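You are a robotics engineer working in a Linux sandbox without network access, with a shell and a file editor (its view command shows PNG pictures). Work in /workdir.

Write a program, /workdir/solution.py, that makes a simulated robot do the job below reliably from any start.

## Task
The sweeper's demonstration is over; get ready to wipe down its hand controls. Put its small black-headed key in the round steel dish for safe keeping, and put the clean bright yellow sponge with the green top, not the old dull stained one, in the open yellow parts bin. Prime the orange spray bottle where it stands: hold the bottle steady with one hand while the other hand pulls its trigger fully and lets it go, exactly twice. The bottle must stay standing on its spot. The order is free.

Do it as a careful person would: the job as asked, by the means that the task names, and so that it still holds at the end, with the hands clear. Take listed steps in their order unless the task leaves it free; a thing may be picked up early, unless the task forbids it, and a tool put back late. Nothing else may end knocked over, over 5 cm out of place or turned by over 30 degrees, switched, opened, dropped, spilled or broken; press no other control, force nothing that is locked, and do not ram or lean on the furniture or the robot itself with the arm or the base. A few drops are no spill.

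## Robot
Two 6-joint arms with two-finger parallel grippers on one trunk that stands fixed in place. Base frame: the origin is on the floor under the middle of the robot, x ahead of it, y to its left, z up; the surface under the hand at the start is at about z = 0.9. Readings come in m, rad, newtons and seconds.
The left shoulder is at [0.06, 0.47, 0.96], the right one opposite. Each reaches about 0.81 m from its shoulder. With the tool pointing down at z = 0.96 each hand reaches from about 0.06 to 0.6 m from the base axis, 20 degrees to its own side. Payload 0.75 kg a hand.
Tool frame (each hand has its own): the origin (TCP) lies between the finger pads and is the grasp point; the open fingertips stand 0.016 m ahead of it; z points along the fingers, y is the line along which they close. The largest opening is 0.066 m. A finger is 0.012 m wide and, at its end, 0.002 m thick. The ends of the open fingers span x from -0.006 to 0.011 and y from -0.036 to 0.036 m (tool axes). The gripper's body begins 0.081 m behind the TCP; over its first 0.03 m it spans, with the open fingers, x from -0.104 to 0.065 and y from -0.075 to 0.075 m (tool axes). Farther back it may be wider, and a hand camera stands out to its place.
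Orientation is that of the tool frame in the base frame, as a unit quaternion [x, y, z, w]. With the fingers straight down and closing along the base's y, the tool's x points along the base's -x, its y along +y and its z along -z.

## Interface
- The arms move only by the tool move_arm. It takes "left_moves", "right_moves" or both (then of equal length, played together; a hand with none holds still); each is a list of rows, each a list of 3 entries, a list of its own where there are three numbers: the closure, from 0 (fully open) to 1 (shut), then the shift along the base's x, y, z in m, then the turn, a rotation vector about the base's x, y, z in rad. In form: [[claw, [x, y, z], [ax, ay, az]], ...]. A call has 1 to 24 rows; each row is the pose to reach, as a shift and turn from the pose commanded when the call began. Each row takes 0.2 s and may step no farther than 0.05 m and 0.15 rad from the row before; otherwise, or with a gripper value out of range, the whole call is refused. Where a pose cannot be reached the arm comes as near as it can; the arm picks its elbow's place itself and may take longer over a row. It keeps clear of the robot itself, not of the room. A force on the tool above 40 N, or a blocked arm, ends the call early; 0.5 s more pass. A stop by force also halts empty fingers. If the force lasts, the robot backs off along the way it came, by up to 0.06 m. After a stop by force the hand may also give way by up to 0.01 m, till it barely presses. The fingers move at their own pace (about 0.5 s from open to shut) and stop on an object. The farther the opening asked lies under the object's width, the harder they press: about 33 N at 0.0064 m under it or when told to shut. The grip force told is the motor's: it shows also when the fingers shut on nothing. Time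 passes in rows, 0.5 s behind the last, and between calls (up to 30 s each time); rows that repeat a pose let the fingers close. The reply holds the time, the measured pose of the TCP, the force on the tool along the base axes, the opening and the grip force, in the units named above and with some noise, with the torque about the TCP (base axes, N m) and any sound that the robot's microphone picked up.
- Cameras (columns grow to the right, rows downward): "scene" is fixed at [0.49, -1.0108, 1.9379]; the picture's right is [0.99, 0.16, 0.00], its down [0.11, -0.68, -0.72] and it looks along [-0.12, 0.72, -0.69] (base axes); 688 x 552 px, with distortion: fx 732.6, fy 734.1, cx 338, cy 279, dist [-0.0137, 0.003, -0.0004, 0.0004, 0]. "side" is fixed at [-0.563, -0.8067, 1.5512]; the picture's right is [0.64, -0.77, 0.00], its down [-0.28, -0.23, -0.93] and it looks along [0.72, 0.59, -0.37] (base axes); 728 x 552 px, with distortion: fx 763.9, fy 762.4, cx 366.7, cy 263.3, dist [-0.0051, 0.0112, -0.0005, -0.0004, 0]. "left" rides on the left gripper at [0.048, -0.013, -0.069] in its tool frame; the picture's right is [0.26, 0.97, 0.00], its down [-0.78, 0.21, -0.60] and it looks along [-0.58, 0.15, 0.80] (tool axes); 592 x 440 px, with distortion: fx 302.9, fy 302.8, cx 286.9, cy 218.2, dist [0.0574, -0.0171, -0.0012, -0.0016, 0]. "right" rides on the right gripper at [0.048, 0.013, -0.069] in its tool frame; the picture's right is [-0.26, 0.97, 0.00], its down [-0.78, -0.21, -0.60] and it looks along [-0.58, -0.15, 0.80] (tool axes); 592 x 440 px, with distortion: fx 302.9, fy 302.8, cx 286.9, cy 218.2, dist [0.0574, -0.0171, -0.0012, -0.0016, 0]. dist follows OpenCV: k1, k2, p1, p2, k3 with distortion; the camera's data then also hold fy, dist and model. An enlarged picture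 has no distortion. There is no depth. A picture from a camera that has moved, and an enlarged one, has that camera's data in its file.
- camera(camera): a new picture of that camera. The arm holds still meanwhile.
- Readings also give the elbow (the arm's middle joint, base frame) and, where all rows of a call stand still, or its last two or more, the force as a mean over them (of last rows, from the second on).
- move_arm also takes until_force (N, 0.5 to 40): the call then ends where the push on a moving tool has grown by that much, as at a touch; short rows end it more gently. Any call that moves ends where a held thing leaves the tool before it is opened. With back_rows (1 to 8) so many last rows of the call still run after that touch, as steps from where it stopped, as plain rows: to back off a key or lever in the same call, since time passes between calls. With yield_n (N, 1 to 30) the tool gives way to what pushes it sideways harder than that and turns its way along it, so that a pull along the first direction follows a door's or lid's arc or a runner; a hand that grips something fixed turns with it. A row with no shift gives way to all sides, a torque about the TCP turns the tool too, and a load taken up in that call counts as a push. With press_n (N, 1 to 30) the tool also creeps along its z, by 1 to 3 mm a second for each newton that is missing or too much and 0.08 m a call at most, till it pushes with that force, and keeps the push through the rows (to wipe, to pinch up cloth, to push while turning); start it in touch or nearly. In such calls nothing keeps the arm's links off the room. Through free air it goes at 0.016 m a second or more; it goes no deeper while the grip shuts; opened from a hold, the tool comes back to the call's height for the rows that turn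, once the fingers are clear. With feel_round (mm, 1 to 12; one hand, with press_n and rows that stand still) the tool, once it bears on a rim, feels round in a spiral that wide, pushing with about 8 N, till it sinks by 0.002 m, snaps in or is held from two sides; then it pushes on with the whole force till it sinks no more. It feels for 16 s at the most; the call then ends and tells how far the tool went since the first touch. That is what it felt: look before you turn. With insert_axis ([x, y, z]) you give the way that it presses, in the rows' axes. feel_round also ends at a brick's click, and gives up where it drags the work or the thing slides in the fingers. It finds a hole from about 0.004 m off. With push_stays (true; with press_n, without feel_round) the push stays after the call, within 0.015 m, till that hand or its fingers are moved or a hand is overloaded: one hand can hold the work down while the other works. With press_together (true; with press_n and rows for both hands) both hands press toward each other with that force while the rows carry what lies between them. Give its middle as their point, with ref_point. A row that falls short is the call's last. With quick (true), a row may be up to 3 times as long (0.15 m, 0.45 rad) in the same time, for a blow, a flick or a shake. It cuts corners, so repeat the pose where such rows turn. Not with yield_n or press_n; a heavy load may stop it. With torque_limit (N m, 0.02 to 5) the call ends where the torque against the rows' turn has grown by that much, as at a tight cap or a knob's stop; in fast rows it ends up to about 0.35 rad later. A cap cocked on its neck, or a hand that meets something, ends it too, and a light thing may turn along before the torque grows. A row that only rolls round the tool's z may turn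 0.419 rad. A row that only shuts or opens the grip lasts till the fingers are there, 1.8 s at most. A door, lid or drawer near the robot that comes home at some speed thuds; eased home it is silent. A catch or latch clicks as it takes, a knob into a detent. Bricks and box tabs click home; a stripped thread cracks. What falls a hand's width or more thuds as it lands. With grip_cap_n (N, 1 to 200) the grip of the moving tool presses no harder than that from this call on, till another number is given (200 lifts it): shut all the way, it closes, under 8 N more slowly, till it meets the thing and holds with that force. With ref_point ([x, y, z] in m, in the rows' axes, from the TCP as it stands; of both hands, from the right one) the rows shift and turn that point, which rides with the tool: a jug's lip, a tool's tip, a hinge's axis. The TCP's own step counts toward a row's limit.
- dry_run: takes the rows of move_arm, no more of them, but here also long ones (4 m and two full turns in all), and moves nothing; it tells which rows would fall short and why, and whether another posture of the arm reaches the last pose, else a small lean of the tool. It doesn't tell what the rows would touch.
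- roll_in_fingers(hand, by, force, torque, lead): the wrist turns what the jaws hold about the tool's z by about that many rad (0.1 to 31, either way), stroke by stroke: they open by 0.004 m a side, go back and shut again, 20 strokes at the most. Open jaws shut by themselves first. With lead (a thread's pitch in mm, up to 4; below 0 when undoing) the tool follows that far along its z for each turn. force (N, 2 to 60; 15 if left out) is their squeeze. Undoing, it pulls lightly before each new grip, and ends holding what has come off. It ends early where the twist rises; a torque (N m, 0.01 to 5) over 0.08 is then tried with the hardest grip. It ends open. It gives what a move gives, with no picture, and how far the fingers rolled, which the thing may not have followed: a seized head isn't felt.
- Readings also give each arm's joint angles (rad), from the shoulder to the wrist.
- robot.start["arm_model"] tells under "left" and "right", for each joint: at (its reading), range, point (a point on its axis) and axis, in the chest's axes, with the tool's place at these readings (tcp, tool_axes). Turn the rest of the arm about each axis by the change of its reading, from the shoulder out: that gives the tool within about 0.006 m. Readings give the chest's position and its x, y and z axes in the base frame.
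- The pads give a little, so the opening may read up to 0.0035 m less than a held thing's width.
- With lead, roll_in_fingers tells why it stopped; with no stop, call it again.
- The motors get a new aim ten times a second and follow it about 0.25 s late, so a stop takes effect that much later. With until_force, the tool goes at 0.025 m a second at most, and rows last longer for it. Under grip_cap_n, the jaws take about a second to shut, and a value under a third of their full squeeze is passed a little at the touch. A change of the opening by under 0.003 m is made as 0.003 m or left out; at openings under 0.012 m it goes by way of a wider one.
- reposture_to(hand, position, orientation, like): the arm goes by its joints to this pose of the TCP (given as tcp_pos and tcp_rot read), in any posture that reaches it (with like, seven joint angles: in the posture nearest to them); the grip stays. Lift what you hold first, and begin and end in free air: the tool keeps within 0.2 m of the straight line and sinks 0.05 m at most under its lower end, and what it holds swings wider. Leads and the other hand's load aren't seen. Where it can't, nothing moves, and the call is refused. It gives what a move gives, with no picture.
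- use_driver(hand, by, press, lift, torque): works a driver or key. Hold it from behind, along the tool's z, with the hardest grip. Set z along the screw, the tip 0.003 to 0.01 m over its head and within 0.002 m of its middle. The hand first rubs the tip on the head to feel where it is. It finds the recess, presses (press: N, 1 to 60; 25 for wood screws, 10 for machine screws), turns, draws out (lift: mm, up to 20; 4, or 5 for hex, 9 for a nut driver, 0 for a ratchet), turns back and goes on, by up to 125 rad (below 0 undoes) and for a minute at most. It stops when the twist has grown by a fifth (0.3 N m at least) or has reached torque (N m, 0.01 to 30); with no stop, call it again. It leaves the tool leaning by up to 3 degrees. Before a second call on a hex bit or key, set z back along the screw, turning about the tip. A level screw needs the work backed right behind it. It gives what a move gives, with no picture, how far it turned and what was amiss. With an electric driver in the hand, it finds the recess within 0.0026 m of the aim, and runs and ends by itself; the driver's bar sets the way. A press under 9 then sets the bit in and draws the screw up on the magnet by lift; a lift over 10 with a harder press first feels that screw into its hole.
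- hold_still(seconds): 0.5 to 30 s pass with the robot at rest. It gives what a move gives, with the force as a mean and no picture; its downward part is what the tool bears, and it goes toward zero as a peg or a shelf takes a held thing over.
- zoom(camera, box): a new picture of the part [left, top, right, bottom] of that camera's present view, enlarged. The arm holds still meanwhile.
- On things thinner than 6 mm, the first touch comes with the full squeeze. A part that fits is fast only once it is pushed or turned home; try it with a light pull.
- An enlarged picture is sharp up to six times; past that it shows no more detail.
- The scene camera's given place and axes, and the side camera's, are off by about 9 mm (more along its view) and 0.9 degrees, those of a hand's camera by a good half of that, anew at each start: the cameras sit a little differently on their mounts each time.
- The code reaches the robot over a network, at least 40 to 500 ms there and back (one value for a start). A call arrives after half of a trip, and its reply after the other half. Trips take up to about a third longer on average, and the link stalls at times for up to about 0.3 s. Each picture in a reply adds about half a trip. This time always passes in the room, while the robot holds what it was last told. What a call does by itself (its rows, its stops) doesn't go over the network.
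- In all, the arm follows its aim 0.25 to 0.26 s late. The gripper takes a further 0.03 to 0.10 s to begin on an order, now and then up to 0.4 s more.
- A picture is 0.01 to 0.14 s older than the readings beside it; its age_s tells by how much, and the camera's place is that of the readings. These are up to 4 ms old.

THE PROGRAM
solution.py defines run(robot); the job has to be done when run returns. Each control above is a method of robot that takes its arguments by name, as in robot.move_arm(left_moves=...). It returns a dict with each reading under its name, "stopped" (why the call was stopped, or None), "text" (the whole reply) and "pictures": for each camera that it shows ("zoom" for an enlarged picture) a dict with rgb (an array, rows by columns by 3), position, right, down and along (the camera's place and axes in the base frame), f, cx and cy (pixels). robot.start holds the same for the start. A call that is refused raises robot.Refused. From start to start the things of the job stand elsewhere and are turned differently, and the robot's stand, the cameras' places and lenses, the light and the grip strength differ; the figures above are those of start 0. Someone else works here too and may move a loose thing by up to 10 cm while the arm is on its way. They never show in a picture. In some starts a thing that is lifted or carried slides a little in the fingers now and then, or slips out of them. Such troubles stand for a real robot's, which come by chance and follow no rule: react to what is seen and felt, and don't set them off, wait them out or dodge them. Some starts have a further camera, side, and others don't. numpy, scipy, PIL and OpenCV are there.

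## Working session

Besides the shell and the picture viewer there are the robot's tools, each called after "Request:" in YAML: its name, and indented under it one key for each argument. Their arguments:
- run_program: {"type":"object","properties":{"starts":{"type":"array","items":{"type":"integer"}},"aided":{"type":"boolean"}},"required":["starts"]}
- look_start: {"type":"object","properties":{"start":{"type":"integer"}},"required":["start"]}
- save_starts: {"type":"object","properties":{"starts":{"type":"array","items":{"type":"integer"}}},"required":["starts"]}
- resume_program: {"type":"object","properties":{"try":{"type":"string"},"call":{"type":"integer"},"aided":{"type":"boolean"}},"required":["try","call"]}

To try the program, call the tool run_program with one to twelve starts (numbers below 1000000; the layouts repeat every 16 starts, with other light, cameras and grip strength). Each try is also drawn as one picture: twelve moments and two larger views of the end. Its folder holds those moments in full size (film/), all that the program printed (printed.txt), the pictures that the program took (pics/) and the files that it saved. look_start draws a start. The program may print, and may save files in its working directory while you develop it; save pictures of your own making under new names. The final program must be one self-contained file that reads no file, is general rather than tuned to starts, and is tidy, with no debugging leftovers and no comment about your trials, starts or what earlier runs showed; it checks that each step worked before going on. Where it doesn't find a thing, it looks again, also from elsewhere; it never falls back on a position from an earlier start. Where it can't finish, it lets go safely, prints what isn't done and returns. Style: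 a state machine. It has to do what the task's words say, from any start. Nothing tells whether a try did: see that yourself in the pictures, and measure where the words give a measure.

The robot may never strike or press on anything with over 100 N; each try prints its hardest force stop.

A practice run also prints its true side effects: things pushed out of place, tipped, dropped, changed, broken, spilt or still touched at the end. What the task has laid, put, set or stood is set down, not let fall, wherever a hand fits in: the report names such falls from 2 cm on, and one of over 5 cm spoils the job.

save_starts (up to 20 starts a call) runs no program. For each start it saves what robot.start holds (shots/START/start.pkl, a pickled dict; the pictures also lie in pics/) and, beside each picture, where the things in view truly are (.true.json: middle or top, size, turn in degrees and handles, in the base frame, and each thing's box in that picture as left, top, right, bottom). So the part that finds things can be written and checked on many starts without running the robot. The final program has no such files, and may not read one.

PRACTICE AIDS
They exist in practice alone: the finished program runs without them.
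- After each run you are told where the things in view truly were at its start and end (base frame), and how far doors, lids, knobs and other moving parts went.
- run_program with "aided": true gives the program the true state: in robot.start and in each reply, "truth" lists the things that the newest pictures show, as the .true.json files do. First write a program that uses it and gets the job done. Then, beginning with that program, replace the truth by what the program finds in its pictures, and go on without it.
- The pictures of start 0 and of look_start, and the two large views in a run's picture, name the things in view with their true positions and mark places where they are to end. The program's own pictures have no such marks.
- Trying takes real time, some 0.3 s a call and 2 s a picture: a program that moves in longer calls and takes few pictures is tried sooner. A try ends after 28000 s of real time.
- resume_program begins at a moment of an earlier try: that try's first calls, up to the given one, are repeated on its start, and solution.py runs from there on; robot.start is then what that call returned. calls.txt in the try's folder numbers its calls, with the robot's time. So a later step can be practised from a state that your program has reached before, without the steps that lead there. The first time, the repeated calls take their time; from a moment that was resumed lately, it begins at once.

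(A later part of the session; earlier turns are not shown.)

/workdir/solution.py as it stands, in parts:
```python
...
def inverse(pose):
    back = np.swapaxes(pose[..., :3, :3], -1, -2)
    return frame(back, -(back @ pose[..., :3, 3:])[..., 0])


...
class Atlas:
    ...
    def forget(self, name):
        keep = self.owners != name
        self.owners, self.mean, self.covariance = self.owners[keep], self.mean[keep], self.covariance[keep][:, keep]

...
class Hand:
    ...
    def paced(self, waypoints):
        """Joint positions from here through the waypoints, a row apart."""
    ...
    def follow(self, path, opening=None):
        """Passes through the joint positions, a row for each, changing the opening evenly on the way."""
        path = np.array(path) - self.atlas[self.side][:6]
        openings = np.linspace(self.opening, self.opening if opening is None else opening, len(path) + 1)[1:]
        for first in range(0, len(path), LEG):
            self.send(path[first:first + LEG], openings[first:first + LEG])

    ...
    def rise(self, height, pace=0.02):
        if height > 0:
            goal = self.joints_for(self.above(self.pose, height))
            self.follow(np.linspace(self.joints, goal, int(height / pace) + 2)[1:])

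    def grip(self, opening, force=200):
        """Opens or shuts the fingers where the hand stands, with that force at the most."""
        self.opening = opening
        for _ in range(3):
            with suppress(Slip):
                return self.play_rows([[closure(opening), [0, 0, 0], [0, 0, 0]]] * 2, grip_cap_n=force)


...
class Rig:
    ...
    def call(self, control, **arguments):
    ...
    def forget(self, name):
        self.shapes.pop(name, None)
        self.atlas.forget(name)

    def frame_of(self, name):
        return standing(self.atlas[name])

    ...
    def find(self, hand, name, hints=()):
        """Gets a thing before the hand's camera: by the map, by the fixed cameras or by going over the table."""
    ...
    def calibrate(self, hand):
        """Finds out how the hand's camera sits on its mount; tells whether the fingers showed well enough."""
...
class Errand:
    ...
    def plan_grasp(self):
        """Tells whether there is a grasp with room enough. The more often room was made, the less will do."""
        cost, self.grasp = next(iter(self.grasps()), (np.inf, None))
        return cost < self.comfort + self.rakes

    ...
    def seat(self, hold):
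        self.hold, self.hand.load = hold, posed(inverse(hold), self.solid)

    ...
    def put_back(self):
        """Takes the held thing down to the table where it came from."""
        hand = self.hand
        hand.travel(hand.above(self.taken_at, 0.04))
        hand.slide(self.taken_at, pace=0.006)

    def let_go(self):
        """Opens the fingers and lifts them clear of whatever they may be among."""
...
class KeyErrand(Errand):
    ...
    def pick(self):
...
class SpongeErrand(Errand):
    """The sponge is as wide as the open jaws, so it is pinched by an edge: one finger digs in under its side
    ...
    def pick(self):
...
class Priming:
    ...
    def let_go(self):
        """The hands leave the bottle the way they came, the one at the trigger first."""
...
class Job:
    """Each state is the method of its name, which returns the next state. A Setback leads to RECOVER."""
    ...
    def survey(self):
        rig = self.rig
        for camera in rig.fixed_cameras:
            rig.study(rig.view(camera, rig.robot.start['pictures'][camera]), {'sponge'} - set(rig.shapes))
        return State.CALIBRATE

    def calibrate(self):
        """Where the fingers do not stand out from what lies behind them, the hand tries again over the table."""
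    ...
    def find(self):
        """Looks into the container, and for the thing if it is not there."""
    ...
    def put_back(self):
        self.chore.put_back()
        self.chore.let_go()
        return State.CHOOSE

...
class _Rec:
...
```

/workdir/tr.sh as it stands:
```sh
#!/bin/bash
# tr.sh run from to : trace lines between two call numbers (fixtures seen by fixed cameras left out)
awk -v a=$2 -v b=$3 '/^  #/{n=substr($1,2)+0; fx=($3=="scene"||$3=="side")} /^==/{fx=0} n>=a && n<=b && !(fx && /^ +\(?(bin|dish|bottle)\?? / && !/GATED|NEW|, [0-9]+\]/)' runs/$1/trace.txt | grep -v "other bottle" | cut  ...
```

Request:
run_program:
  starts: [16,17,18,20,21,23,24,25,26,28,29,30]

```text
start 16: the program ran to its end; ended at 242 s after 184 calls; force stops 0; side effects: none; picture: runs/030_start16/film.png
truly, at the start (base frame, m): sweeper key middle [0.37, 0.099, 0.903], turned -180.0 degrees; steel parts dish middle [0.366, 0.245, 0.921], turned 78.0 degrees; sponge middle [0.35, -0.114, 0.916]; parts bin middle [0.404, -0.361, 0.962], turned 154.0 degrees; degreaser spray middle [0.574, 0.002, 1.035], turned -62.0 degrees; degreaser spray trigger middle [0.557, 0.035, 1.125], turned to -0.0 degrees (shut 0.0, open 20.0); glass cleaner spray trigger middle [0.586, -0.533, 1.125], turned to -0.0 degrees (shut 0.0, open 20.0); glass cleaner spray middle [0.62, -0.52, 1.035], turned 20.0 degrees; measuring jug middle [0.64, 0.52, 0.972], turned -80.0 degrees
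truly, at the end (base frame, m): sweeper key middle [0.366, 0.247, 0.917], turned -164.0 degrees; steel parts dish middle [0.366, 0.245, 0.921], turned 78.0 degrees; sponge middle [0.422, -0.32, 0.92]; parts bin middle [0.404, -0.361, 0.962], turned 154.0 degrees; degreaser spray middle [0.575, 0.001, 1.035], turned -62.0 degrees; degreaser spray trigger middle [0.558, 0.034, 1.125], turned to -0.0 degrees (shut 0.0, open 20.0); glass cleaner spray trigger middle [0.586, -0.533, 1.125], turned to -0.0 degrees (shut 0.0, open 20.0); glass cleaner spray middle [0.62, -0.52, 1.035], turned 20.0 degrees; measuring jug middle [0.64, 0.52, 0.972], turned -80.0 degrees
truly, parts that move: degreaser spray trigger turns from 0 (shut) to 20 (open) degrees: -0 at the start, -0 to 20 on the way, -0 at the end; glass cleaner spray trigger turns from 0 (shut) to 20 (open) degrees: -0 at the start, -0 to -0 on the way, -0 at the end
The job is done.
max force 24 heard [(146, 'click'), (164, 'click')]

start 17: the program ran to its end; ended at 288 s after 194 calls; force stops 0; side effects: none; picture: runs/030_start17/film.png
truly, at the start (base frame, m): sweeper key middle [0.37, 0.199, 0.903], turned -180.0 degrees; steel parts dish middle [0.463, 0.348, 0.921], turned -165.0 degrees; sponge middle [0.515, -0.085, 0.916]; parts bin middle [0.413, -0.301, 0.962], turned -3.0 degrees; degreaser spray middle [0.408, 0.11, 1.035], turned -16.0 degrees; degreaser spray trigger middle [0.372, 0.12, 1.125], turned to -0.0 degrees (shut 0.0, open 20.0); glass cleaner spray trigger middle [0.586, -0.433, 1.125], turned to -0.0 degrees (shut 0.0, open 20.0); glass cleaner spray middle [0.62, -0.42, 1.035], turned 20.0 degrees; measuring jug middle [0.64, 0.62, 0.972],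 turned -80.0 degrees; torch middle [0.63, 0.33, 0.922], turned -90.0 degrees
truly, at the end (base frame, m): sweeper key middle [0.462, 0.346, 0.917], turned -152.0 degrees; steel parts dish middle [0.463, 0.348, 0.921], turned -164.0 degrees; sponge middle [0.406, -0.348, 0.92]; parts bin middle [0.413, -0.301, 0.962], turned -3.0 degrees; degreaser spray middle [0.409, 0.108, 1.035], turned -16.0 degrees; degreaser spray trigger middle [0.374, 0.118, 1.125], turned to -0.0 degrees (shut 0.0, open 20.0); glass cleaner spray trigger middle [0.586, -0.433, 1.125], turned to -0.0 degrees (shut 0.0, open 20.0); glass cleaner spray middle [0.62, -0.42, 1.035], turned 20.0 degrees
truly, parts that move: degreaser spray trigger turns from 0 (shut) to 20 (open) degrees: -0 at the start, -0 to 20 on the way, -0 at the end; glass cleaner spray trigger turns from 0 (shut) to 20 (open) degrees: -0 at the start, -0 to -0 on the way, -0 at the end
The job is done.
max force 23 heard [(158, 'click'), (175, 'click')]

start 18: the program ran to its end; ended at 294 s after 189 calls; force stops 0; side effects: none; picture: runs/030_start18/film.png
truly, at the start (base frame, m): sweeper key middle [0.37, 0.099, 0.903], turned -180.0 degrees; steel parts dish middle [0.434, 0.299, 0.921], turned 72.0 degrees; sponge middle [0.402, -0.116, 0.916]; parts bin middle [0.413, -0.347, 0.962], turned 70.0 degrees; degreaser spray middle [0.491, 0.054, 1.035], turned -77.0 degrees; degreaser spray trigger middle [0.483, 0.09, 1.125], turned to -0.0 degrees (shut 0.0, open 20.0); glass cleaner spray trigger middle [0.586, -0.533, 1.125], turned to -0.0 degrees (shut 0.0, open 20.0); glass cleaner spray middle [0.62, -0.52, 1.035], turned 20.0 degrees; measuring jug middle [0.64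, 0.52, 0.972], turned -80.0 degrees
truly, at the end (base frame, m): sweeper key middle [0.438, 0.302, 0.917], turned -150.0 degrees; steel parts dish middle [0.434, 0.299, 0.921], turned 72.0 degrees; sponge middle [0.458, -0.405, 0.92]; parts bin middle [0.43, -0.409, 0.962], turned 69.0 degrees; degreaser spray middle [0.493, 0.056, 1.035], turned -78.0 degrees; degreaser spray trigger middle [0.486, 0.092, 1.125], turned to -0.0 degrees (shut 0.0, open 20.0); glass cleaner spray trigger middle [0.586, -0.533, 1.125], turned to -0.0 degrees (shut 0.0, open 20.0); glass cleaner spray middle [0.62, -0.52, 1.035], turned 20.0 degrees; measuring jug middle [0.64, 0.52, 0.972], turned -80.0 degrees
truly, parts that move: degreaser spray trigger turns from 0 (shut) to 20 (open) degrees: -0 at the start, -0 to 20 on the way, -0 at the end; glass cleaner spray trigger turns from 0 (shut) to 20 (open) degrees: -0 at the start, -0 to -0 on the way, -0 at the end
CARRY: the bin has been moved
The job is done.
max force 26 heard [(156, 'click'), (170, 'click')]

start 20: the program ran to its end; ended at 226 s after 168 calls; force stops 0; side effects: none; picture: runs/030_start20/film.png
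truly, at the start (base frame, m): sweeper key middle [0.47, 0.099, 0.903], turned 180.0 degrees; steel parts dish middle [0.518, 0.282, 0.921], turned -136.0 degrees; sponge middle [0.593, -0.181, 0.916]; parts bin middle [0.489, -0.411, 0.962], turned -40.0 degrees; degreaser spray middle [0.546, -0.064, 1.035], turned -176.0 degrees; degreaser spray trigger middle [0.583, -0.062, 1.125], turned to -0.0 degrees (shut 0.0, open 20.0)
truly, at the end (base frame, m): sweeper key middle [0.518, 0.281, 0.917], turned -163.0 degrees; steel parts dish middle [0.518, 0.282, 0.921], turned -136.0 degrees; sponge middle [0.505, -0.373, 0.92]; parts bin middle [0.489, -0.411, 0.962], turned -40.0 degrees; degreaser spray middle [0.548, -0.064, 1.035], turned -177.0 degrees; degreaser spray trigger middle [0.584, -0.063, 1.125], turned to -0.0 degrees (shut 0.0, open 20.0); glass cleaner spray trigger middle [0.685, -0.533, 1.125], turned to -0.0 degrees (shut 0.0, open 20.0)
truly, parts that move: degreaser spray trigger turns from 0 (shut) to 20 (open) degrees: -0 at the start, -0 to 20 on the way, -0 at the end; glass cleaner spray trigger turns from 0 (shut) to 20 (open) degrees: -0 at the start, -0 to -0 on the way, -0 at the end
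The job is done.
max force 28 heard [(135, 'click'), (148, 'click')]

start 21: the program ran to its end; ended at 268 s after 183 calls; force stops 0; side effects: none; picture: runs/030_start21/film.png
truly, at the start (base frame, m): sweeper key middle [0.47, 0.149, 0.903], turned -180.0 degrees; steel parts dish middle [0.556, 0.337, 0.921], turned 154.0 degrees; sponge middle [0.474, -0.203, 0.916]; parts bin middle [0.556, -0.416, 0.962], turned -173.0 degrees; degreaser spray middle [0.547, 0.051, 1.035], turned 120.0 degrees; degreaser spray trigger middle [0.565, 0.019, 1.125], turned to -0.0 degrees (shut 0.0, open 20.0); glass cleaner spray trigger middle [0.686, -0.483, 1.125], turned to -0.0 degrees (shut 0.0, open 20.0)
truly, at the end (base frame, m): sweeper key middle [0.558, 0.335, 0.917], turned -153.0 degrees; steel parts dish middle [0.556, 0.337, 0.921], turned 154.0 degrees; sponge middle [0.572, -0.436, 0.92]; parts bin middle [0.556, -0.416, 0.962], turned -173.0 degrees; degreaser spray middle [0.549, 0.05, 1.035], turned 120.0 degrees; degreaser spray trigger middle [0.567, 0.018, 1.125], turned to -0.0 degrees (shut 0.0, open 20.0); glass cleaner spray trigger middle [0.686, -0.483, 1.125], turned to -0.0 degrees (shut 0.0, open 20.0)
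truly, parts that move: degreaser spray trigger turns from 0 (shut) to 20 (open) degrees: -0 at the start, -0 to 20 on the way, -0 at the end; glass cleaner spray trigger turns from 0 (shut) to 20 (open) degrees: -0 at the start, -0 to -0 on the way, -0 at the end
The job is done.
max force 24 heard [(149, 'click'), (165, 'click')]

start 23: the program ran to its end; ended at 213 s after 183 calls; force stops 0; side effects: none; picture: runs/030_start23/film.png
truly, at the start (base frame, m): sweeper key middle [0.42, 0.199, 0.903], turned -180.0 degrees; steel parts dish middle [0.521, 0.302, 0.921], turned 3.0 degrees; sponge middle [0.491, -0.098, 0.916]; parts bin middle [0.512, -0.345, 0.962], turned 1.0 degrees; degreaser spray middle [0.544, 0.083, 1.035], turned 13.0 degrees; degreaser spray trigger middle [0.508, 0.075, 1.125], turned to -0.0 degrees (shut 0.0, open 20.0); glass cleaner spray trigger middle [0.636, -0.433, 1.125], turned to -0.0 degrees (shut 0.0, open 20.0); glass cleaner spray middle [0.67, -0.42, 1.035], turned 20.0 degrees
truly, at the end (base frame, m): sweeper key middle [0.52, 0.299, 0.917], turned -163.0 degrees; steel parts dish middle [0.521, 0.302, 0.921], turned 3.0 degrees; sponge middle [0.507, -0.378, 0.92]; parts bin middle [0.512, -0.345, 0.962], turned 1.0 degrees; degreaser spray middle [0.544, 0.084, 1.035], turned 14.0 degrees; degreaser spray trigger middle [0.509, 0.075, 1.125], turned to -0.0 degrees (shut 0.0, open 20.0); glass cleaner spray trigger middle [0.636, -0.433, 1.125], turned to -0.0 degrees (shut 0.0, open 20.0); glass cleaner spray middle [0.67, -0.42, 1.035], turned 20.0 degrees
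truly, parts that move: degreaser spray trigger turns from 0 (shut) to 20 (open) degrees: -0 at the start, -0 to 20 on the way, -0 at the end; glass cleaner spray trigger turns from 0 (shut) to 20 (open) degrees: -0 at the start, -0 to -0 on the way, -0 at the end
FIND: the other bottle has been moved
The job is done.
max force 26 heard [(150, 'click'), (163, 'click')]

start 24: the program ran to its end; ended at 235 s after 226 calls; force stops 0; side effects: none; picture: runs/030_start24/film.png
truly, at the start (base frame, m): sweeper key middle [0.52, 0.149, 0.903], turned -180.0 degrees; steel parts dish middle [0.562, 0.313, 0.921], turned -66.0 degrees; sponge middle [0.49, -0.164, 0.916]; parts bin middle [0.543, -0.396, 0.962], turned -37.0 degrees; degreaser spray middle [0.56, 0.01, 1.035], turned 72.0 degrees; degreaser spray trigger middle [0.549, -0.025, 1.125], turned to -0.0 degrees (shut 0.0, open 20.0); glass cleaner spray trigger middle [0.736, -0.483, 1.125], turned to -0.0 degrees (shut 0.0, open 20.0)
truly, at the end (base frame, m): sweeper key middle [0.564, 0.31, 0.917], turned -154.0 degrees; steel parts dish middle [0.562, 0.313, 0.921], turned -65.0 degrees; sponge middle [0.53, -0.434, 0.92]; parts bin middle [0.541, -0.399, 0.962], turned -37.0 degrees; degreaser spray middle [0.561, 0.01, 1.035], turned 72.0 degrees; degreaser spray trigger middle [0.549, -0.025, 1.125], turned to -0.0 degrees (shut 0.0, open 20.0); glass cleaner spray trigger middle [0.736, -0.483, 1.125], turned to -0.0 degrees (shut 0.0, open 20.0)
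truly, parts that move: degreaser spray trigger turns from 0 (shut) to 20 (open) degrees: -0 at the start, -0 to 20 on the way, -0 at the end; glass cleaner spray trigger turns from 0 (shut) to 20 (open) degrees: -0 at the start, -0 to -0 on the way, -0 at the end
PICK: the key is not to be seen
The job is done.
max force 35 heard [(192, 'click'), (206, 'click')]

start 25: the program ran to its end; ended at 256 s after 213 calls; force stops 0; side effects: none; picture: runs/030_start25/film.png
truly, at the start (base frame, m): sweeper key middle [0.37, 0.199, 0.903], turned -180.0 degrees; steel parts dish middle [0.413, 0.364, 0.921], turned -42.0 degrees; sponge middle [0.499, -0.07, 0.916]; parts bin middle [0.406, -0.284, 0.962], turned 70.0 degrees; degreaser spray middle [0.365, 0.039, 1.035], turned 153.0 degrees; degreaser spray trigger middle [0.398, 0.022, 1.125], turned to -0.0 degrees (shut 0.0, open 20.0); glass cleaner spray trigger middle [0.586, -0.433, 1.125], turned to -0.0 degrees (shut 0.0, open 20.0); glass cleaner spray middle [0.62, -0.42, 1.035], turned 20.0 degrees
truly, at the end (base frame, m): sweeper key middle [0.411, 0.362, 0.917], turned -151.0 degrees; steel parts dish middle [0.413, 0.364, 0.921], turned -42.0 degrees; sponge middle [0.445, -0.283, 0.92]; parts bin middle [0.406, -0.284, 0.962], turned 70.0 degrees; degreaser spray middle [0.366, 0.038, 1.035], turned 153.0 degrees; degreaser spray trigger middle [0.399, 0.021, 1.125], turned to -0.0 degrees (shut 0.0, open 20.0); glass cleaner spray trigger middle [0.586, -0.433, 1.125], turned to -0.0 degrees (shut 0.0, open 20.0); glass cleaner spray middle [0.62, -0.42, 1.035], turned 20.0 degrees
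truly, parts that move: degreaser spray trigger turns from 0 (shut) to 20 (open) degrees: -0 at the start, -0 to 20 on the way, -0 at the end; glass cleaner spray trigger turns from 0 (shut) to 20 (open) degrees: -0 at the start, -0 to -0 on the way, -0 at the end
CARRY: the right hand was stopped in row 4 (right hand): the held thing left the tool; the commanded pose is now the measured one
CARRY: the right hand was stopped in row 1 (right hand): the held thing left the tool; the commanded pose is now the measured one
The job is done.
max force 21 heard [(82, 'thud'), (174, 'click'), (192, 'click')]

start 26: the program ran to its end; ended at 199 s after 175 calls; force stops 0; side effects: none; picture: runs/030_start26/film.png
truly, at the start (base frame, m): sweeper key middle [0.42, 0.249, 0.903], turned -180.0 degrees; steel parts dish middle [0.545, 0.459, 0.921], turned 165.0 degrees; sponge middle [0.492, -0.048, 0.916]; parts bin middle [0.445, -0.228, 0.962], turned 87.0 degrees; degreaser spray middle [0.487, 0.167, 1.035], turned -178.0 degrees; degreaser spray trigger middle [0.524, 0.169, 1.125], turned to -0.0 degrees (shut 0.0, open 20.0); glass cleaner spray trigger middle [0.636, -0.383, 1.125], turned to -0.0 degrees (shut 0.0, open 20.0); glass cleaner spray middle [0.67, -0.37, 1.035], turned 20.0 degrees
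truly, at the end (base frame, m): sweeper key middle [0.545, 0.454, 0.917], turned -153.0 degrees; steel parts dish middle [0.545, 0.459, 0.921], turned 165.0 degrees; sponge middle [0.489, -0.214, 0.92]; parts bin middle [0.445, -0.228, 0.962], turned 87.0 degrees; degreaser spray middle [0.488, 0.17, 1.035], turned -170.0 degrees; degreaser spray trigger middle [0.524, 0.176, 1.125], turned to -0.0 degrees (shut 0.0, open 20.0); glass cleaner spray trigger middle [0.636, -0.383, 1.125], turned to -0.0 degrees (shut 0.0, open 20.0); glass cleaner spray middle [0.67, -0.37, 1.035], turned 20.0 degrees
truly, parts that move: degreaser spray trigger turns from 0 (shut) to 20 (open) degrees: -0 at the start, -0 to 20 on the way, -0 at the end; glass cleaner spray trigger turns from 0 (shut) to 20 (open) degrees: -0 at the start, -0 to -0 on the way, -0 at the end
The job is done.
max force 25 heard [(139, 'click'), (155, 'click')]

start 28: the program ran to its end; ended at 207 s after 168 calls; force stops 0; side effects: none; picture: runs/030_start28/film.png
truly, at the start (base frame, m): sweeper key middle [0.47, 0.199, 0.903], turned -180.0 degrees; steel parts dish middle [0.585, 0.321, 0.921], turned -169.0 degrees; sponge middle [0.586, -0.124, 0.916]; parts bin middle [0.491, -0.364, 0.962], turned -158.0 degrees; degreaser spray middle [0.614, 0.007, 1.035], turned 66.0 degrees; degreaser spray trigger middle [0.599, -0.027, 1.125], turned to -0.0 degrees (shut 0.0, open 20.0); glass cleaner spray trigger middle [0.686, -0.433, 1.125], turned to -0.0 degrees (shut 0.0, open 20.0)
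truly, at the end (base frame, m): sweeper key middle [0.587, 0.319, 0.917], turned -149.0 degrees; steel parts dish middle [0.585, 0.321, 0.921], turned -169.0 degrees; sponge middle [0.58, -0.401, 0.92]; parts bin middle [0.551, -0.359, 0.962], turned -157.0 degrees; degreaser spray middle [0.616, 0.008, 1.035], turned 66.0 degrees; degreaser spray trigger middle [0.601, -0.026, 1.125], turned to -0.0 degrees (shut 0.0, open 20.0); glass cleaner spray trigger middle [0.686, -0.433, 1.125], turned to -0.0 degrees (shut 0.0, open 20.0)
truly, parts that move: degreaser spray trigger turns from 0 (shut) to 20 (open) degrees: -0 at the start, -0 to 20 on the way, -0 at the end; glass cleaner spray trigger turns from 0 (shut) to 20 (open) degrees: -0 at the start, -0 to -0 on the way, -0 at the end
FIND: the bin has been moved
The job is done.
max force 30 heard [(135, 'click'), (150, 'click')]

start 29: the program ran to its end; ended at 237 s after 192 calls; force stops 0; side effects: none; picture: runs/030_start29/film.png
truly, at the start (base frame, m): sweeper key middle [0.42, 0.149, 0.903], turned -180.0 degrees; steel parts dish middle [0.527, 0.328, 0.921], turned -158.0 degrees; sponge middle [0.441, -0.034, 0.916]; parts bin middle [0.404, -0.375, 0.962], turned 0.0 degrees; degreaser spray middle [0.587, -0.03, 1.035], turned -79.0 degrees; degreaser spray trigger middle [0.58, 0.006, 1.125], turned to -0.0 degrees (shut 0.0, open 20.0); glass cleaner spray trigger middle [0.636, -0.483, 1.125], turned to -0.0 degrees (shut 0.0, open 20.0); glass cleaner spray middle [0.67, -0.47, 1.035], turned 20.0 degrees; measuring jug middle [0.69, 0.57, 0.972], turned -80.0 degrees
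truly, at the end (base frame, m): sweeper key middle [0.528, 0.326, 0.917], turned -150.0 degrees; steel parts dish middle [0.527, 0.328, 0.921], turned -158.0 degrees; sponge middle [0.405, -0.394, 0.92]; parts bin middle [0.404, -0.375, 0.962], turned 0.0 degrees; degreaser spray middle [0.588, -0.03, 1.035], turned -79.0 degrees; degreaser spray trigger middle [0.581, 0.006, 1.125], turned to -0.0 degrees (shut 0.0, open 20.0); glass cleaner spray trigger middle [0.636, -0.483, 1.125], turned to -0.0 degrees (shut 0.0, open 20.0); glass cleaner spray middle [0.67, -0.47, 1.035], turned 20.0 degrees
truly, parts that move: degreaser spray trigger turns from 0 (shut) to 20 (open) degrees: -0 at the start, -0 to 20 on the way, -0 at the end; glass cleaner spray trigger turns from 0 (shut) to 20 (open) degrees: -0 at the start, -0 to -0 on the way, -0 at the end
PICK: the key is not where it was
The job is done.
max force 27 heard [(158, 'click'), (172, 'click')]

start 30: the program ran to its end; ended at 216 s after 184 calls; force stops 0; side effects: sweeper key was let fall 4 cm into its place; picture: runs/030_start30/film.png
truly, at the start (base frame, m): sweeper key middle [0.47, 0.149, 0.903], turned -180.0 degrees; steel parts dish middle [0.591, 0.278, 0.921], turned 134.0 degrees; sponge middle [0.6, -0.136, 0.916]; parts bin middle [0.527, -0.409, 0.962], turned 173.0 degrees; degreaser spray middle [0.558, 0.065, 1.035], turned -33.0 degrees; degreaser spray trigger middle [0.527, 0.085, 1.125], turned to -0.0 degrees (shut 0.0, open 20.0); glass cleaner spray trigger middle [0.686, -0.483, 1.125], turned to -0.0 degrees (shut 0.0, open 20.0)
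truly, at the end (base frame, m): sweeper key middle [0.606, 0.262, 0.917], turned -148.0 degrees; steel parts dish middle [0.591, 0.278, 0.921], turned 134.0 degrees; sponge middle [0.516, -0.46, 0.92]; parts bin middle [0.527, -0.409, 0.962], turned 173.0 degrees; degreaser spray middle [0.556, 0.067, 1.035], turned -41.0 degrees; degreaser spray trigger middle [0.528, 0.091, 1.125], turned to -0.0 degrees (shut 0.0, open 20.0); glass cleaner spray trigger middle [0.686, -0.483, 1.125], turned to -0.0 degrees (shut 0.0, open 20.0)
truly, parts that move: degreaser spray trigger turns from 0 (shut) to 20 (open) degrees: -0 at the start, -0 to 20 on the way, -0 at the end; glass cleaner spray trigger turns from 0 (shut) to 20 (open) degrees: -0 at the start, -0 to -0 on the way, -0 at the end
SET_DOWN: the left hand was stopped in row 4 (left hand): the held thing left the tool; the commanded pose is now the measured one
The job is done.
max force 28 heard [(149, 'click'), (164, 'click')]
```

```bash
cd /workdir && grep -n "^==" runs/030_start30/trace.txt | head -12; ./tr.sh 030_start30 22 48 190 | grep -v "^     [bs(]"; echo; ./tr.sh 030_start25 68 100 190 | grep -v "^     [bd(]"
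```

```text
1:== SURVEY NoneType at call 0, 0 s
12:== CALIBRATE NoneType at call 0, 0 s
26:== CHOOSE NoneType at call 8, 6 s
27:== FIND KeyErrand at call 8, 6 s
64:== PICK KeyErrand at call 17, 14 s
101:== CARRY KeyErrand at call 32, 35 s
125:== SET_DOWN KeyErrand at call 38, 38 s
128:== RECOVER KeyErrand at call 39, 41 s
131:== CHOOSE KeyErrand at call 41, 43 s
132:== FIND KeyErrand at call 41, 43 s
145:== CHOOSE KeyErrand at call 45, 45 s
160:== FIND SpongeErrand at call 49, 51 s
  #22 camera scene
     key 0.72 1.00 60 [-0.3 -0.4 0.0|-0.0 -0.0 -1.9] at 0.466 0.161 -90 chi [0]
  #23 l 12 rows tcp [0.47  0.164 0.974] w 44.0 g 0 F 17 q [-0.6   0.41  1.3  -0.11  1.23 -2.17]  
  #24 camera scene
     key 0.74 1.00 57 [-0.2 -0.4 0.0|-0.0 -0.0 -1.8] at 0.466 0.161 -90 chi [0]
  #25 camera left
     key 0.97 1.00 299 [1.2 2.0 1.3|-0.0 -0.0 -0.5] at 0.468 0.163 -89 chi [0]
  #26 l 4 rows tcp [0.469 0.17  0.934] w 44.0 g 0 F 8 q [-0.58  0.47  1.33 -0.13  1.21 -2.13]  
  #27 l 1 rows tcp [0.468 0.168 0.932] w 44.0 g 0 F 8 q [-0.59  0.48  1.33 -0.13  1.2  -2.13]  
  #28 camera left
     key 0.96 1.00 422 [0.8 -0.3 -0.4|0.0 0.0 -0.4] at 0.467 0.161 -89 chi [0]
  #29 l 4 rows tcp [0.471 0.166 0.919] w 44.0 g 0 F 16 q [-0.59  0.52  1.31 -0.12  1.21 -2.13]  
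  #30 l 2 rows tcp [0.472 0.165 0.918] w 25.6 g 8 F 10 q [-0.6   0.52  1.31 -0.12  1.21 -2.14]  
  #31 l 2 rows tcp [0.471 0.165 0.918] w 24.8 g 33 F 11 q [-0.6   0.52  1.31 -0.12  1.21 -2.14]  
  #32 l 5 rows tcp [0.471 0.162 0.959] w 24.8 g 33 F 9 q [-0.6   0.44  1.3  -0.12  1.22 -2.14]  
== CARRY KeyErrand at call 32, 35 s
  #33 l 1 rows tcp [0.472 0.163 0.977] w 24.8 g 32 F 10 q [-0.6   0.41  1.3  -0.12  1.22 -2.14]  
  #34 camera scene
     plan left cost 0.16 own 0.04 clear [50. 50. 50. 45. 38. 31. 23.] q [-0.3   0.53  1.01 -0.09  1.35 -2.37] 0.1s
  #35 l 6 rows tcp [0.582 0.291 1.006] w 24.8 g 32 F 25 q [-0.3   0.52  1.03 -0.09  1.33 -2.36]  
  #36 camera scene
  #37 camera left
     dish 0.98 0.44 485 [-0.6 -1.7 1.8|-0.0 -0.1 -0.1] at 0.587 0.278 0 chi [0]
  #38 camera scene
== SET_DOWN KeyErrand at call 38, 38 s
  #39 l 6 rows tcp [0.588 0.292 0.965] w 0.0 g 23 F 1 q [-0.29  0.61  0.99 -0.1   1.36 -2.36]  stopped in row 4 (left hand): the held thing left the tool; the commanded pose is now the 
!! setback
== RECOVER KeyErrand at call 39, 41 s
  #40 l 2 rows tcp [0.588 0.292 0.965] w 66.0 g 0 F 1 q [-0.29  0.61  0.99 -0.1   1.36 -2.36]  
  #41 l 1 rows tcp [0.587 0.292 0.988] w 66.0 g 0 F 10 q [-0.29  0.57  0.99 -0.1   1.36 -2.36]  
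== CHOOSE KeyErrand at call 41, 43 s
== FIND KeyErrand at call 41, 43 s
     plan left cost 0.34 own 0.23 clear [50.] q [-0.45  0.12  1.34  0.06  1.17 -2.21] 0.0s
  #42 l 6 rows tcp [0.509 0.263 1.117] w 66.0 g 0 F 21 q [-0.45  0.12  1.32  0.04  1.16 -2.19]  
  #43 camera scene
  #44 camera left
     dish 0.97 1.00 527 [-3.3 -0.8 1.8|0.2 -0.2 -0.1] at 0.584 0.279 -0 chi [1]
  #45 camera left
     inside True
== CHOOSE KeyErrand at call 45, 45 s
  #46 l 10 rows tcp [0.425 0.395 1.197] w 66.0 g 0 F 17 q [-0.2  -0.18  1.38  0.    1.48 -1.01]  
  #47 camera scene
  #48 l 9 rows tcp [0.312 0.469 1.237] w 66.0 g 0 F 14 q [ 0.01 -0.45  1.44 -0.01  1.75  0.03]  

  #68 camera right
     sponge 0.97 0.86 845 [0.1 -0.3 0.8|-0.1 -0.1 -0.5] at 0.504 -0.068 141 chi [0]
  #69 r 3 rows tcp [ 0.482 -0.084  0.943] w 66.0 g 0 F 17 q [ 0.75  0.46  1.41 -0.03  0.75 -1.48]  
     settle miss (tool) [ 0.4  1.2 -0.4]
  #70 camera right
     sponge 0.96 0.92 1075 [0.5 -0.0 -0.1|-0.1 -0.1 -0.3] at 0.505 -0.068 141 chi [0]
  #71 r 4 rows tcp [ 0.486 -0.081  0.929] w 66.0 g 0 F 11 q [ 0.75  0.48  1.41 -0.03  0.73 -1.48]  
  #72 r 2 rows tcp [ 0.483 -0.084  0.928] w 50.5 g 1 F 21 q [ 0.75  0.48  1.43 -0.04  0.72 -1.48]  
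  #73 r 6 rows tcp [ 0.488 -0.076  0.923] w 32.8 g 5 F 4 q [ 0.76  0.51  1.39 -0.05  0.72 -1.46]  stopped in row 6 (right hand): the held thing left the tool; the commanded pose is now the
  #74 r 2 rows tcp [ 0.488 -0.076  0.924] w 26.5 g 8 F 5 q [ 0.76  0.51  1.39 -0.05  0.72 -1.46]  stopped in row 2 (right hand): the held thing left the tool; the commanded pose is now the
  #75 r 2 rows tcp [ 0.488 -0.076  0.924] w 26.7 g 7 F 5 q [ 0.76  0.51  1.39 -0.05  0.72 -1.46]  stopped in row 2 (right hand): the held thing left the tool; the commanded pose is now the
  #76 r 2 rows tcp [ 0.488 -0.075  0.924] w 27.6 g 6 F 5 q [ 0.76  0.51  1.39 -0.05  0.72 -1.46]  
  #77 r 5 rows tcp [ 0.489 -0.074  0.972] w 26.8 g 4 F 9 q [ 0.76  0.43  1.39 -0.05  0.72 -1.46]  
  #78 camera right
     held fit 0.76 0.55 485 [ 1. -2. -1. -4.  7.  1.]
     held None centre in tool [-0.2 -6.2 19. ]
== CARRY SpongeErrand at call 78, 79 s
  #79 r 4 rows tcp [ 0.485 -0.078  1.051] w 18.4 g 5 F 3 q [ 0.76  0.3   1.38 -0.04  0.72 -1.47]  stopped in row 4 (right hand): the held thing left the tool; the commanded pose is now the
!! setback
== RECOVER SpongeErrand at call 79, 82 s
== CARRY SpongeErrand at call 79, 82 s
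  #80 camera scene
     plan right cost 2.36 own 2.11 clear [21. 21. 19.] q [ 0.59  0.22  1.64 -0.21  1.34 -0.64] 5.1s
  #81 r 12 rows tcp [ 0.486 -0.08   1.05 ] w 25.1 g 2 F 7 q [ 0.75  0.3   1.38 -0.05  0.73 -1.46]  stopped in row 1 (right hand): the held thing left the tool; the commanded pose is now the
!! setback
== RECOVER SpongeErrand at call 81, 88 s
  #82 r 2 rows tcp [ 0.485 -0.079  1.05 ] w 65.9 g 0 F 3 q [ 0.75  0.3   1.38 -0.05  0.73 -1.46] heard: thud 
== CHOOSE SpongeErrand at call 82, 90 s
== FIND SpongeErrand at call 82, 90 s
     plan right cost 0.26 own 0.19 clear [50.] q [ 0.51 -0.22  1.28 -0.18  1.77 -1.61] 0.0s
  #83 r 14 rows tcp [ 0.353 -0.347  1.237] w 65.9 g 0 F 9 q [ 0.52 -0.2   1.22 -0.2   1.79 -1.57]  
  #84 camera scene
  #85 camera right
  #86 camera right
     inside False
  #87 camera scene
     sponge NEW 0.99 1.00 286 [0.0 -0.0 -0.0|0.0 0.0 0.0] at 0.502 -0.071 136 chi [0]
     plan right cost 0.35 own 0.25 clear [50.] q [ 0.87  0.31  1.24 -0.34  1.19 -1.38] 0.0s
  #88 r 12 rows tcp [ 0.444 -0.113  1.055] w 65.9 g 0 F 4 q [ 0.87  0.3   1.27 -0.35  1.19 -1.32]  
  #89 camera scene
  #90 camera right
     sponge 0.99 1.00 682 [-1.4 -1.7 -2.3|-0.1 0.1 -0.6] at 0.500 -0.072 136 chi [0]
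     plan right cost 0.54 own 0.42 clear [21. 25. 28. 28. 23.] q [ 0.77  0.37  1.43 -0.11  0.76 -1.36] 0.1s
== PICK SpongeErrand at call 90, 98 s
  #91 r 4 rows tcp [ 0.478 -0.086  0.982] w 65.9 g 0 F 7 q [ 0.78  0.38  1.43 -0.14  0.75 -1.3 ]  
  #92 camera scene
  #93 camera right
     sponge 0.98 0.76 785 [0.7 0.0 0.2|-0.0 -0.0 -0.2] at 0.502 -0.071 136 chi [0]
  #94 r 4 rows tcp [ 0.478 -0.086  0.943] w 65.9 g 0 F 16 q [ 0.77  0.44  1.44 -0.12  0.75 -1.32]  
     settle miss (tool) [ 0.3 -0.8 -0.1]
  #95 camera right
     sponge 0.97 0.93 1090 [0.7 0.2 -0.3|-0.1 -0.1 -0.3] at 0.502 -0.071 136 chi [0]
  #96 r 4 rows tcp [ 0.484 -0.083  0.929] w 66.0 g 0 F 17 q [ 0.77  0.48  1.41 -0.12  0.74 -1.32]  
  #97 r 2 rows tcp [ 0.481 -0.085  0.928] w 52.2 g 1 F 21 q [ 0.77  0.47  1.44 -0.14  0.72 -1.3 ]  
  #98 r 6 rows tcp [ 0.486 -0.078  0.924] w 34.7 g 4 F 19 q [ 0.77  0.5   1.4  -0.13  0.72 -1.3 ]  
  #99 r 2 rows tcp [ 0.486 -0.078  0.924] w 27.5 g 7 F 13 q [ 0.77  0.5   1.4  -0.13  0.72 -1.3 ]  
  #100 r 5 rows tcp [ 0.484 -0.075  0.964] w 26.7 g 5 F 14 q [ 0.78  0.43  1.4  -0.14  0.73 -1.29]  
```

```bash
cd /workdir && cat build.sh; ls dev; cat dev/exp_scoop.py | head -70; for d in runs/030_*; do echo $d $(grep -A40 "== PICK Sponge" $d/trace.txt | grep -B3 -m1 "held fit" | grep -o "w [0-9.]* g [0-9]*\|held fit.*" | tr '\n' ' ') "|" $(awk '/== CARRY Sponge/{p=1} /== SET_DOWN Sponge/{p=0} p' $d/trace.txt | grep -o "w [0-9.]* g [0-9]*\|held fit.*" | tail -3 | tr '\n' ' '); done
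```

```text
#!/bin/bash
cd /workdir; cat src/[0-9]*.py > solution.py; cp solution.py dev/sol.py
if [ "$1" = dev ]; then cat dev/harness.py >> solution.py; echo "ONLY = [$2]" >> solution.py; fi
__pycache__
armfit.py
core.py
errands_straddle.py
errs.py
exp_scoop.py
fakebot.py
fitbottle.py
fitfinger.py
harness.py
kin.py
lag.py
lag2.py
pic.py
rect.py
replay.py
shapes.py
sol.py
sp.py
sysid.py
sysid2.py
tfar.py
tglint.py
tkey.py
tlean.py
tplan.py
trake.py
trand.py
tscoop.py
tvis.py

def _show(self, tag):
    r = self.rig.call('camera', camera=self.hand.side); h = self.hand
    t = [t for t in r.get('truth', []) if t['name'] == 'sponge']
    low = min(carry(h.pose, np.array([FINGERTIP + [0, s * h.width / 2, 0] for s in (1, -1)])), key=lambda p: p[2])
    low = (inverse(self.frame0) @ np.append(low, 1))[:3] * 1000
    if t:
        c = (inverse(self.frame0) @ np.append(t[0]['centre'], 1))[:3] * 1000
        print(tag, 'w %.0f g %.1f' % (h.width * 1000, h.squeeze), 'low tip', low.round(), 'centre', c.round(), 'top+%.0f' % (1000 * (t[0]['top_z'] - t[0]['centre'][2])), 'in tool', ((inverse(h.pose) @ np.append(t[0]['centre'], 1))[:3] * 1000).round())
def _pick(self):
    hand = self.hand
    flip, roll, dip = grid((0, np.pi), (-np.pi / 2, np.pi / 2), np.array([DIP]) * DEG)
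    def at(y, z, w):
        turns = tool_turn(np.pi / 2, dip, roll)
        return frame(about(2, flip)) @ tip_at(turns, 0, y * MM + w * MM / 2 * np.sin(dip), z * MM + w * MM / 2 * np.cos(dip))
    ways = np.array([at(-45, 12, 66), at(-38, -1, 66)] + [at(*s) for s in STEPS])
    poses = self.on_thing(ways)
    way = ways[:, hand.choose([hand.above(poses[0], 0.04), poses[0], poses[1]], 0 * dip, 0.012, touching=['sponge'])]
    hand.travel(hand.above(self.on_thing(way[0]), 0.03))
    self.rig.watch(hand, 'sponge')
    hand.settle(self.on_thing(way[0]))
    self.rig.watch(hand, 'sponge')
    self.frame0 = self.rig.frame_of('sponge')
    hand.descend(self.on_thing(way[1]), 1.5 * MM); _show(self, 'down')
    for pose, s in zip(way[2:], STEPS):
        with suppress(Setback): hand.follow(np.linspace(hand.joints, hand.joints_for(self.on_thing(pose)), 6)[1:], s[2] * MM)
        _show(self, str(s))
    with suppress(Setback): hand.rise(0.05, 0.01)
    _show(self, 'up')
    with suppress(Setback): hand.rise(0.05, 0.01)
    _show(self, 'up')
    raise SystemExit
SpongeErrand.pick = _pick
_run = run
def run(robot):
    with suppress(SystemExit): _run(robot)
runs/030_start16 w 25.2 g 8 w 26.5 g 5 held fit 0.73 0.75 635 [-2. -4. 0. -6. 10. 4.] | w 26.5 g 5 w 26.5 g 5 held fit 0.75 0.71 625 [ 0. 1. 0. -1. -0. -1.]
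runs/030_start17 w 27.5 g 7 w 27.5 g 4 held fit 0.73 0.67 645 [-0. -8. -2. -8. 6. 2.] | w 26.2 g 5 w 26.2 g 5 held fit 0.81 0.62 670 [-0. 0. -2. -2. -0. -0.]
runs/030_start18 w 25.2 g 8 w 24.5 g 6 held fit 0.36 0.77 295 [-1. -4. -1. -6. 12. 1.] | w 24.5 g 6 w 24.5 g 5 held fit 0.13 0.68 155 [ 1. -7. -0. 1. 2. -4.]
runs/030_start20 w 25.2 g 7 w 24.8 g 6 held fit 0.75 0.52 445 [-1. 1. -1. -3. 10. 3.] | w 24.8 g 5 w 24.8 g 6 held fit 0.75 0.53 450 [ 2. -1. 0. -1. -0. -1.]
runs/030_start21 w 25.2 g 8 w 24.4 g 5 held fit 0.70 0.53 430 [ 1. 1. -1. -4. 7. 0.] | w 24.4 g 5 w 24.4 g 5 held fit 0.57 0.54 365 [ 0. -4. 0. -2. -0. -2.]
runs/030_start23 w 27.5 g 7 w 27.2 g 4 held fit 0.72 0.72 590 [-1. -8. 1. -5. 8. -1.] | w 27.2 g 5 w 27.2 g 4 held fit 0.77 0.71 675 [-1. -1. -0. -1. -2. -0.]
runs/030_start24 w 21.1 g 10 w 26.2 g 4 held fit 0.05 0.60 145 [ 1. 4. -1. -4. -1. 2.] | w 26.2 g 5 w 26.2 g 4 held fit 0.20 0.57 300 [ 1. 5. 1. -3. -1. 1.]
runs/030_start25 w 27.6 g 6 w 26.8 g 4 held fit 0.76 0.55 485 [ 1. -2. -1. -4. 7. 1.] | w 26.6 g 5 w 26.6 g 5 held fit 0.80 0.55 545 [-2. -2. -1. -1. -1. 1.]
runs/030_start26 w 26.9 g 7 w 26.0 g 4 held fit 0.36 0.60 435 [ 2. 4. 1. -5. -2. -2.] | w 26.0 g 5 w 26.0 g 5 held fit 0.48 0.73 365 [ 3. -0. 3. -3. 9. -7.]
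runs/030_start28 w 25.9 g 7 w 25.2 g 6 held fit 0.69 0.72 555 [-8. -4. 6. -5. -4. -2.] | w 25.2 g 5 w 25.2 g 5 held fit 0.75 0.68 590 [-1. 0. 1. -0. -1. 3.]
runs/030_start29 w 27.3 g 7 w 26.4 g 5 held fit 0.66 0.68 535 [-0. -4. 2. -6. 9. -0.] | w 26.4 g 5 w 26.4 g 5 held fit 0.78 0.64 635 [-0. -3. 0. -2. -3. -2.]
runs/030_start30 w 27.6 g 8 w 26.6 g 5 held fit 0.25 0.65 285 [ 3. 5. -0. -5. 3. -3.] | w 26.6 g 4 w 26.6 g 4 held fit 0.22 0.62 235 [ 3. 6. -1. -5. 3. -3.]
```

```bash
cd /workdir && cat > dev/exp_grip.py <<'E'

def _show(self, tag):
    r = self.rig.call('camera', camera=self.hand.side); h = self.hand
    t = [t for t in r.get('truth', []) if t['name'] == 'sponge']
    print('  ', tag, 'w %.0f g %.1f' % (h.width * 1000, h.squeeze), end=' ')
    if t: print('top+%.0f' % (1000 * (t[0]['top_z'] - t[0]['centre'][2])), 'in tool', ((inverse(h.pose) @ np.append(t[0]['centre'], 1))[:3] * 1000).round(), end='')
    print()
def _take(self):
    h = self.hand
    h.grip(*self.variant); _show(self, 'grip')
    self.seat(inverse(self.rig.frame_of(self.thing)) @ h.pose); self.rig.forget(self.thing)
    for d in (0.04, 0.08):
        try: h.rise(d, 0.01)
        except Slip: print('   slip stop')
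        _show(self, 'up')
    try: h.follow(h.paced([h.joints + [-.1, 0, 0, 0, .4, 0], h.joints]))
    except Slip: print('   slip stop')
    _show(self, 'swung')
SpongeErrand.take_over = _take
def run(robot):
    r = _Rec(robot); job = Job(r); job.survey(); job.calibrate(); e = job.chores[1]
    for e.variant in [(0.018, 200), (0.0, 8), (0.0, 13)]:
        print(e.variant)
        try:
            job.rig.find(e.hand, 'sponge'); e.plan_grasp(); e.pick()
            with suppress(Slip): e.put_back()
        except Setback as s: print(s)
        e.let_go()
E
./build.sh dev 1 && cat dev/exp_grip.py >> solution.py
```

```text
(no output)
```

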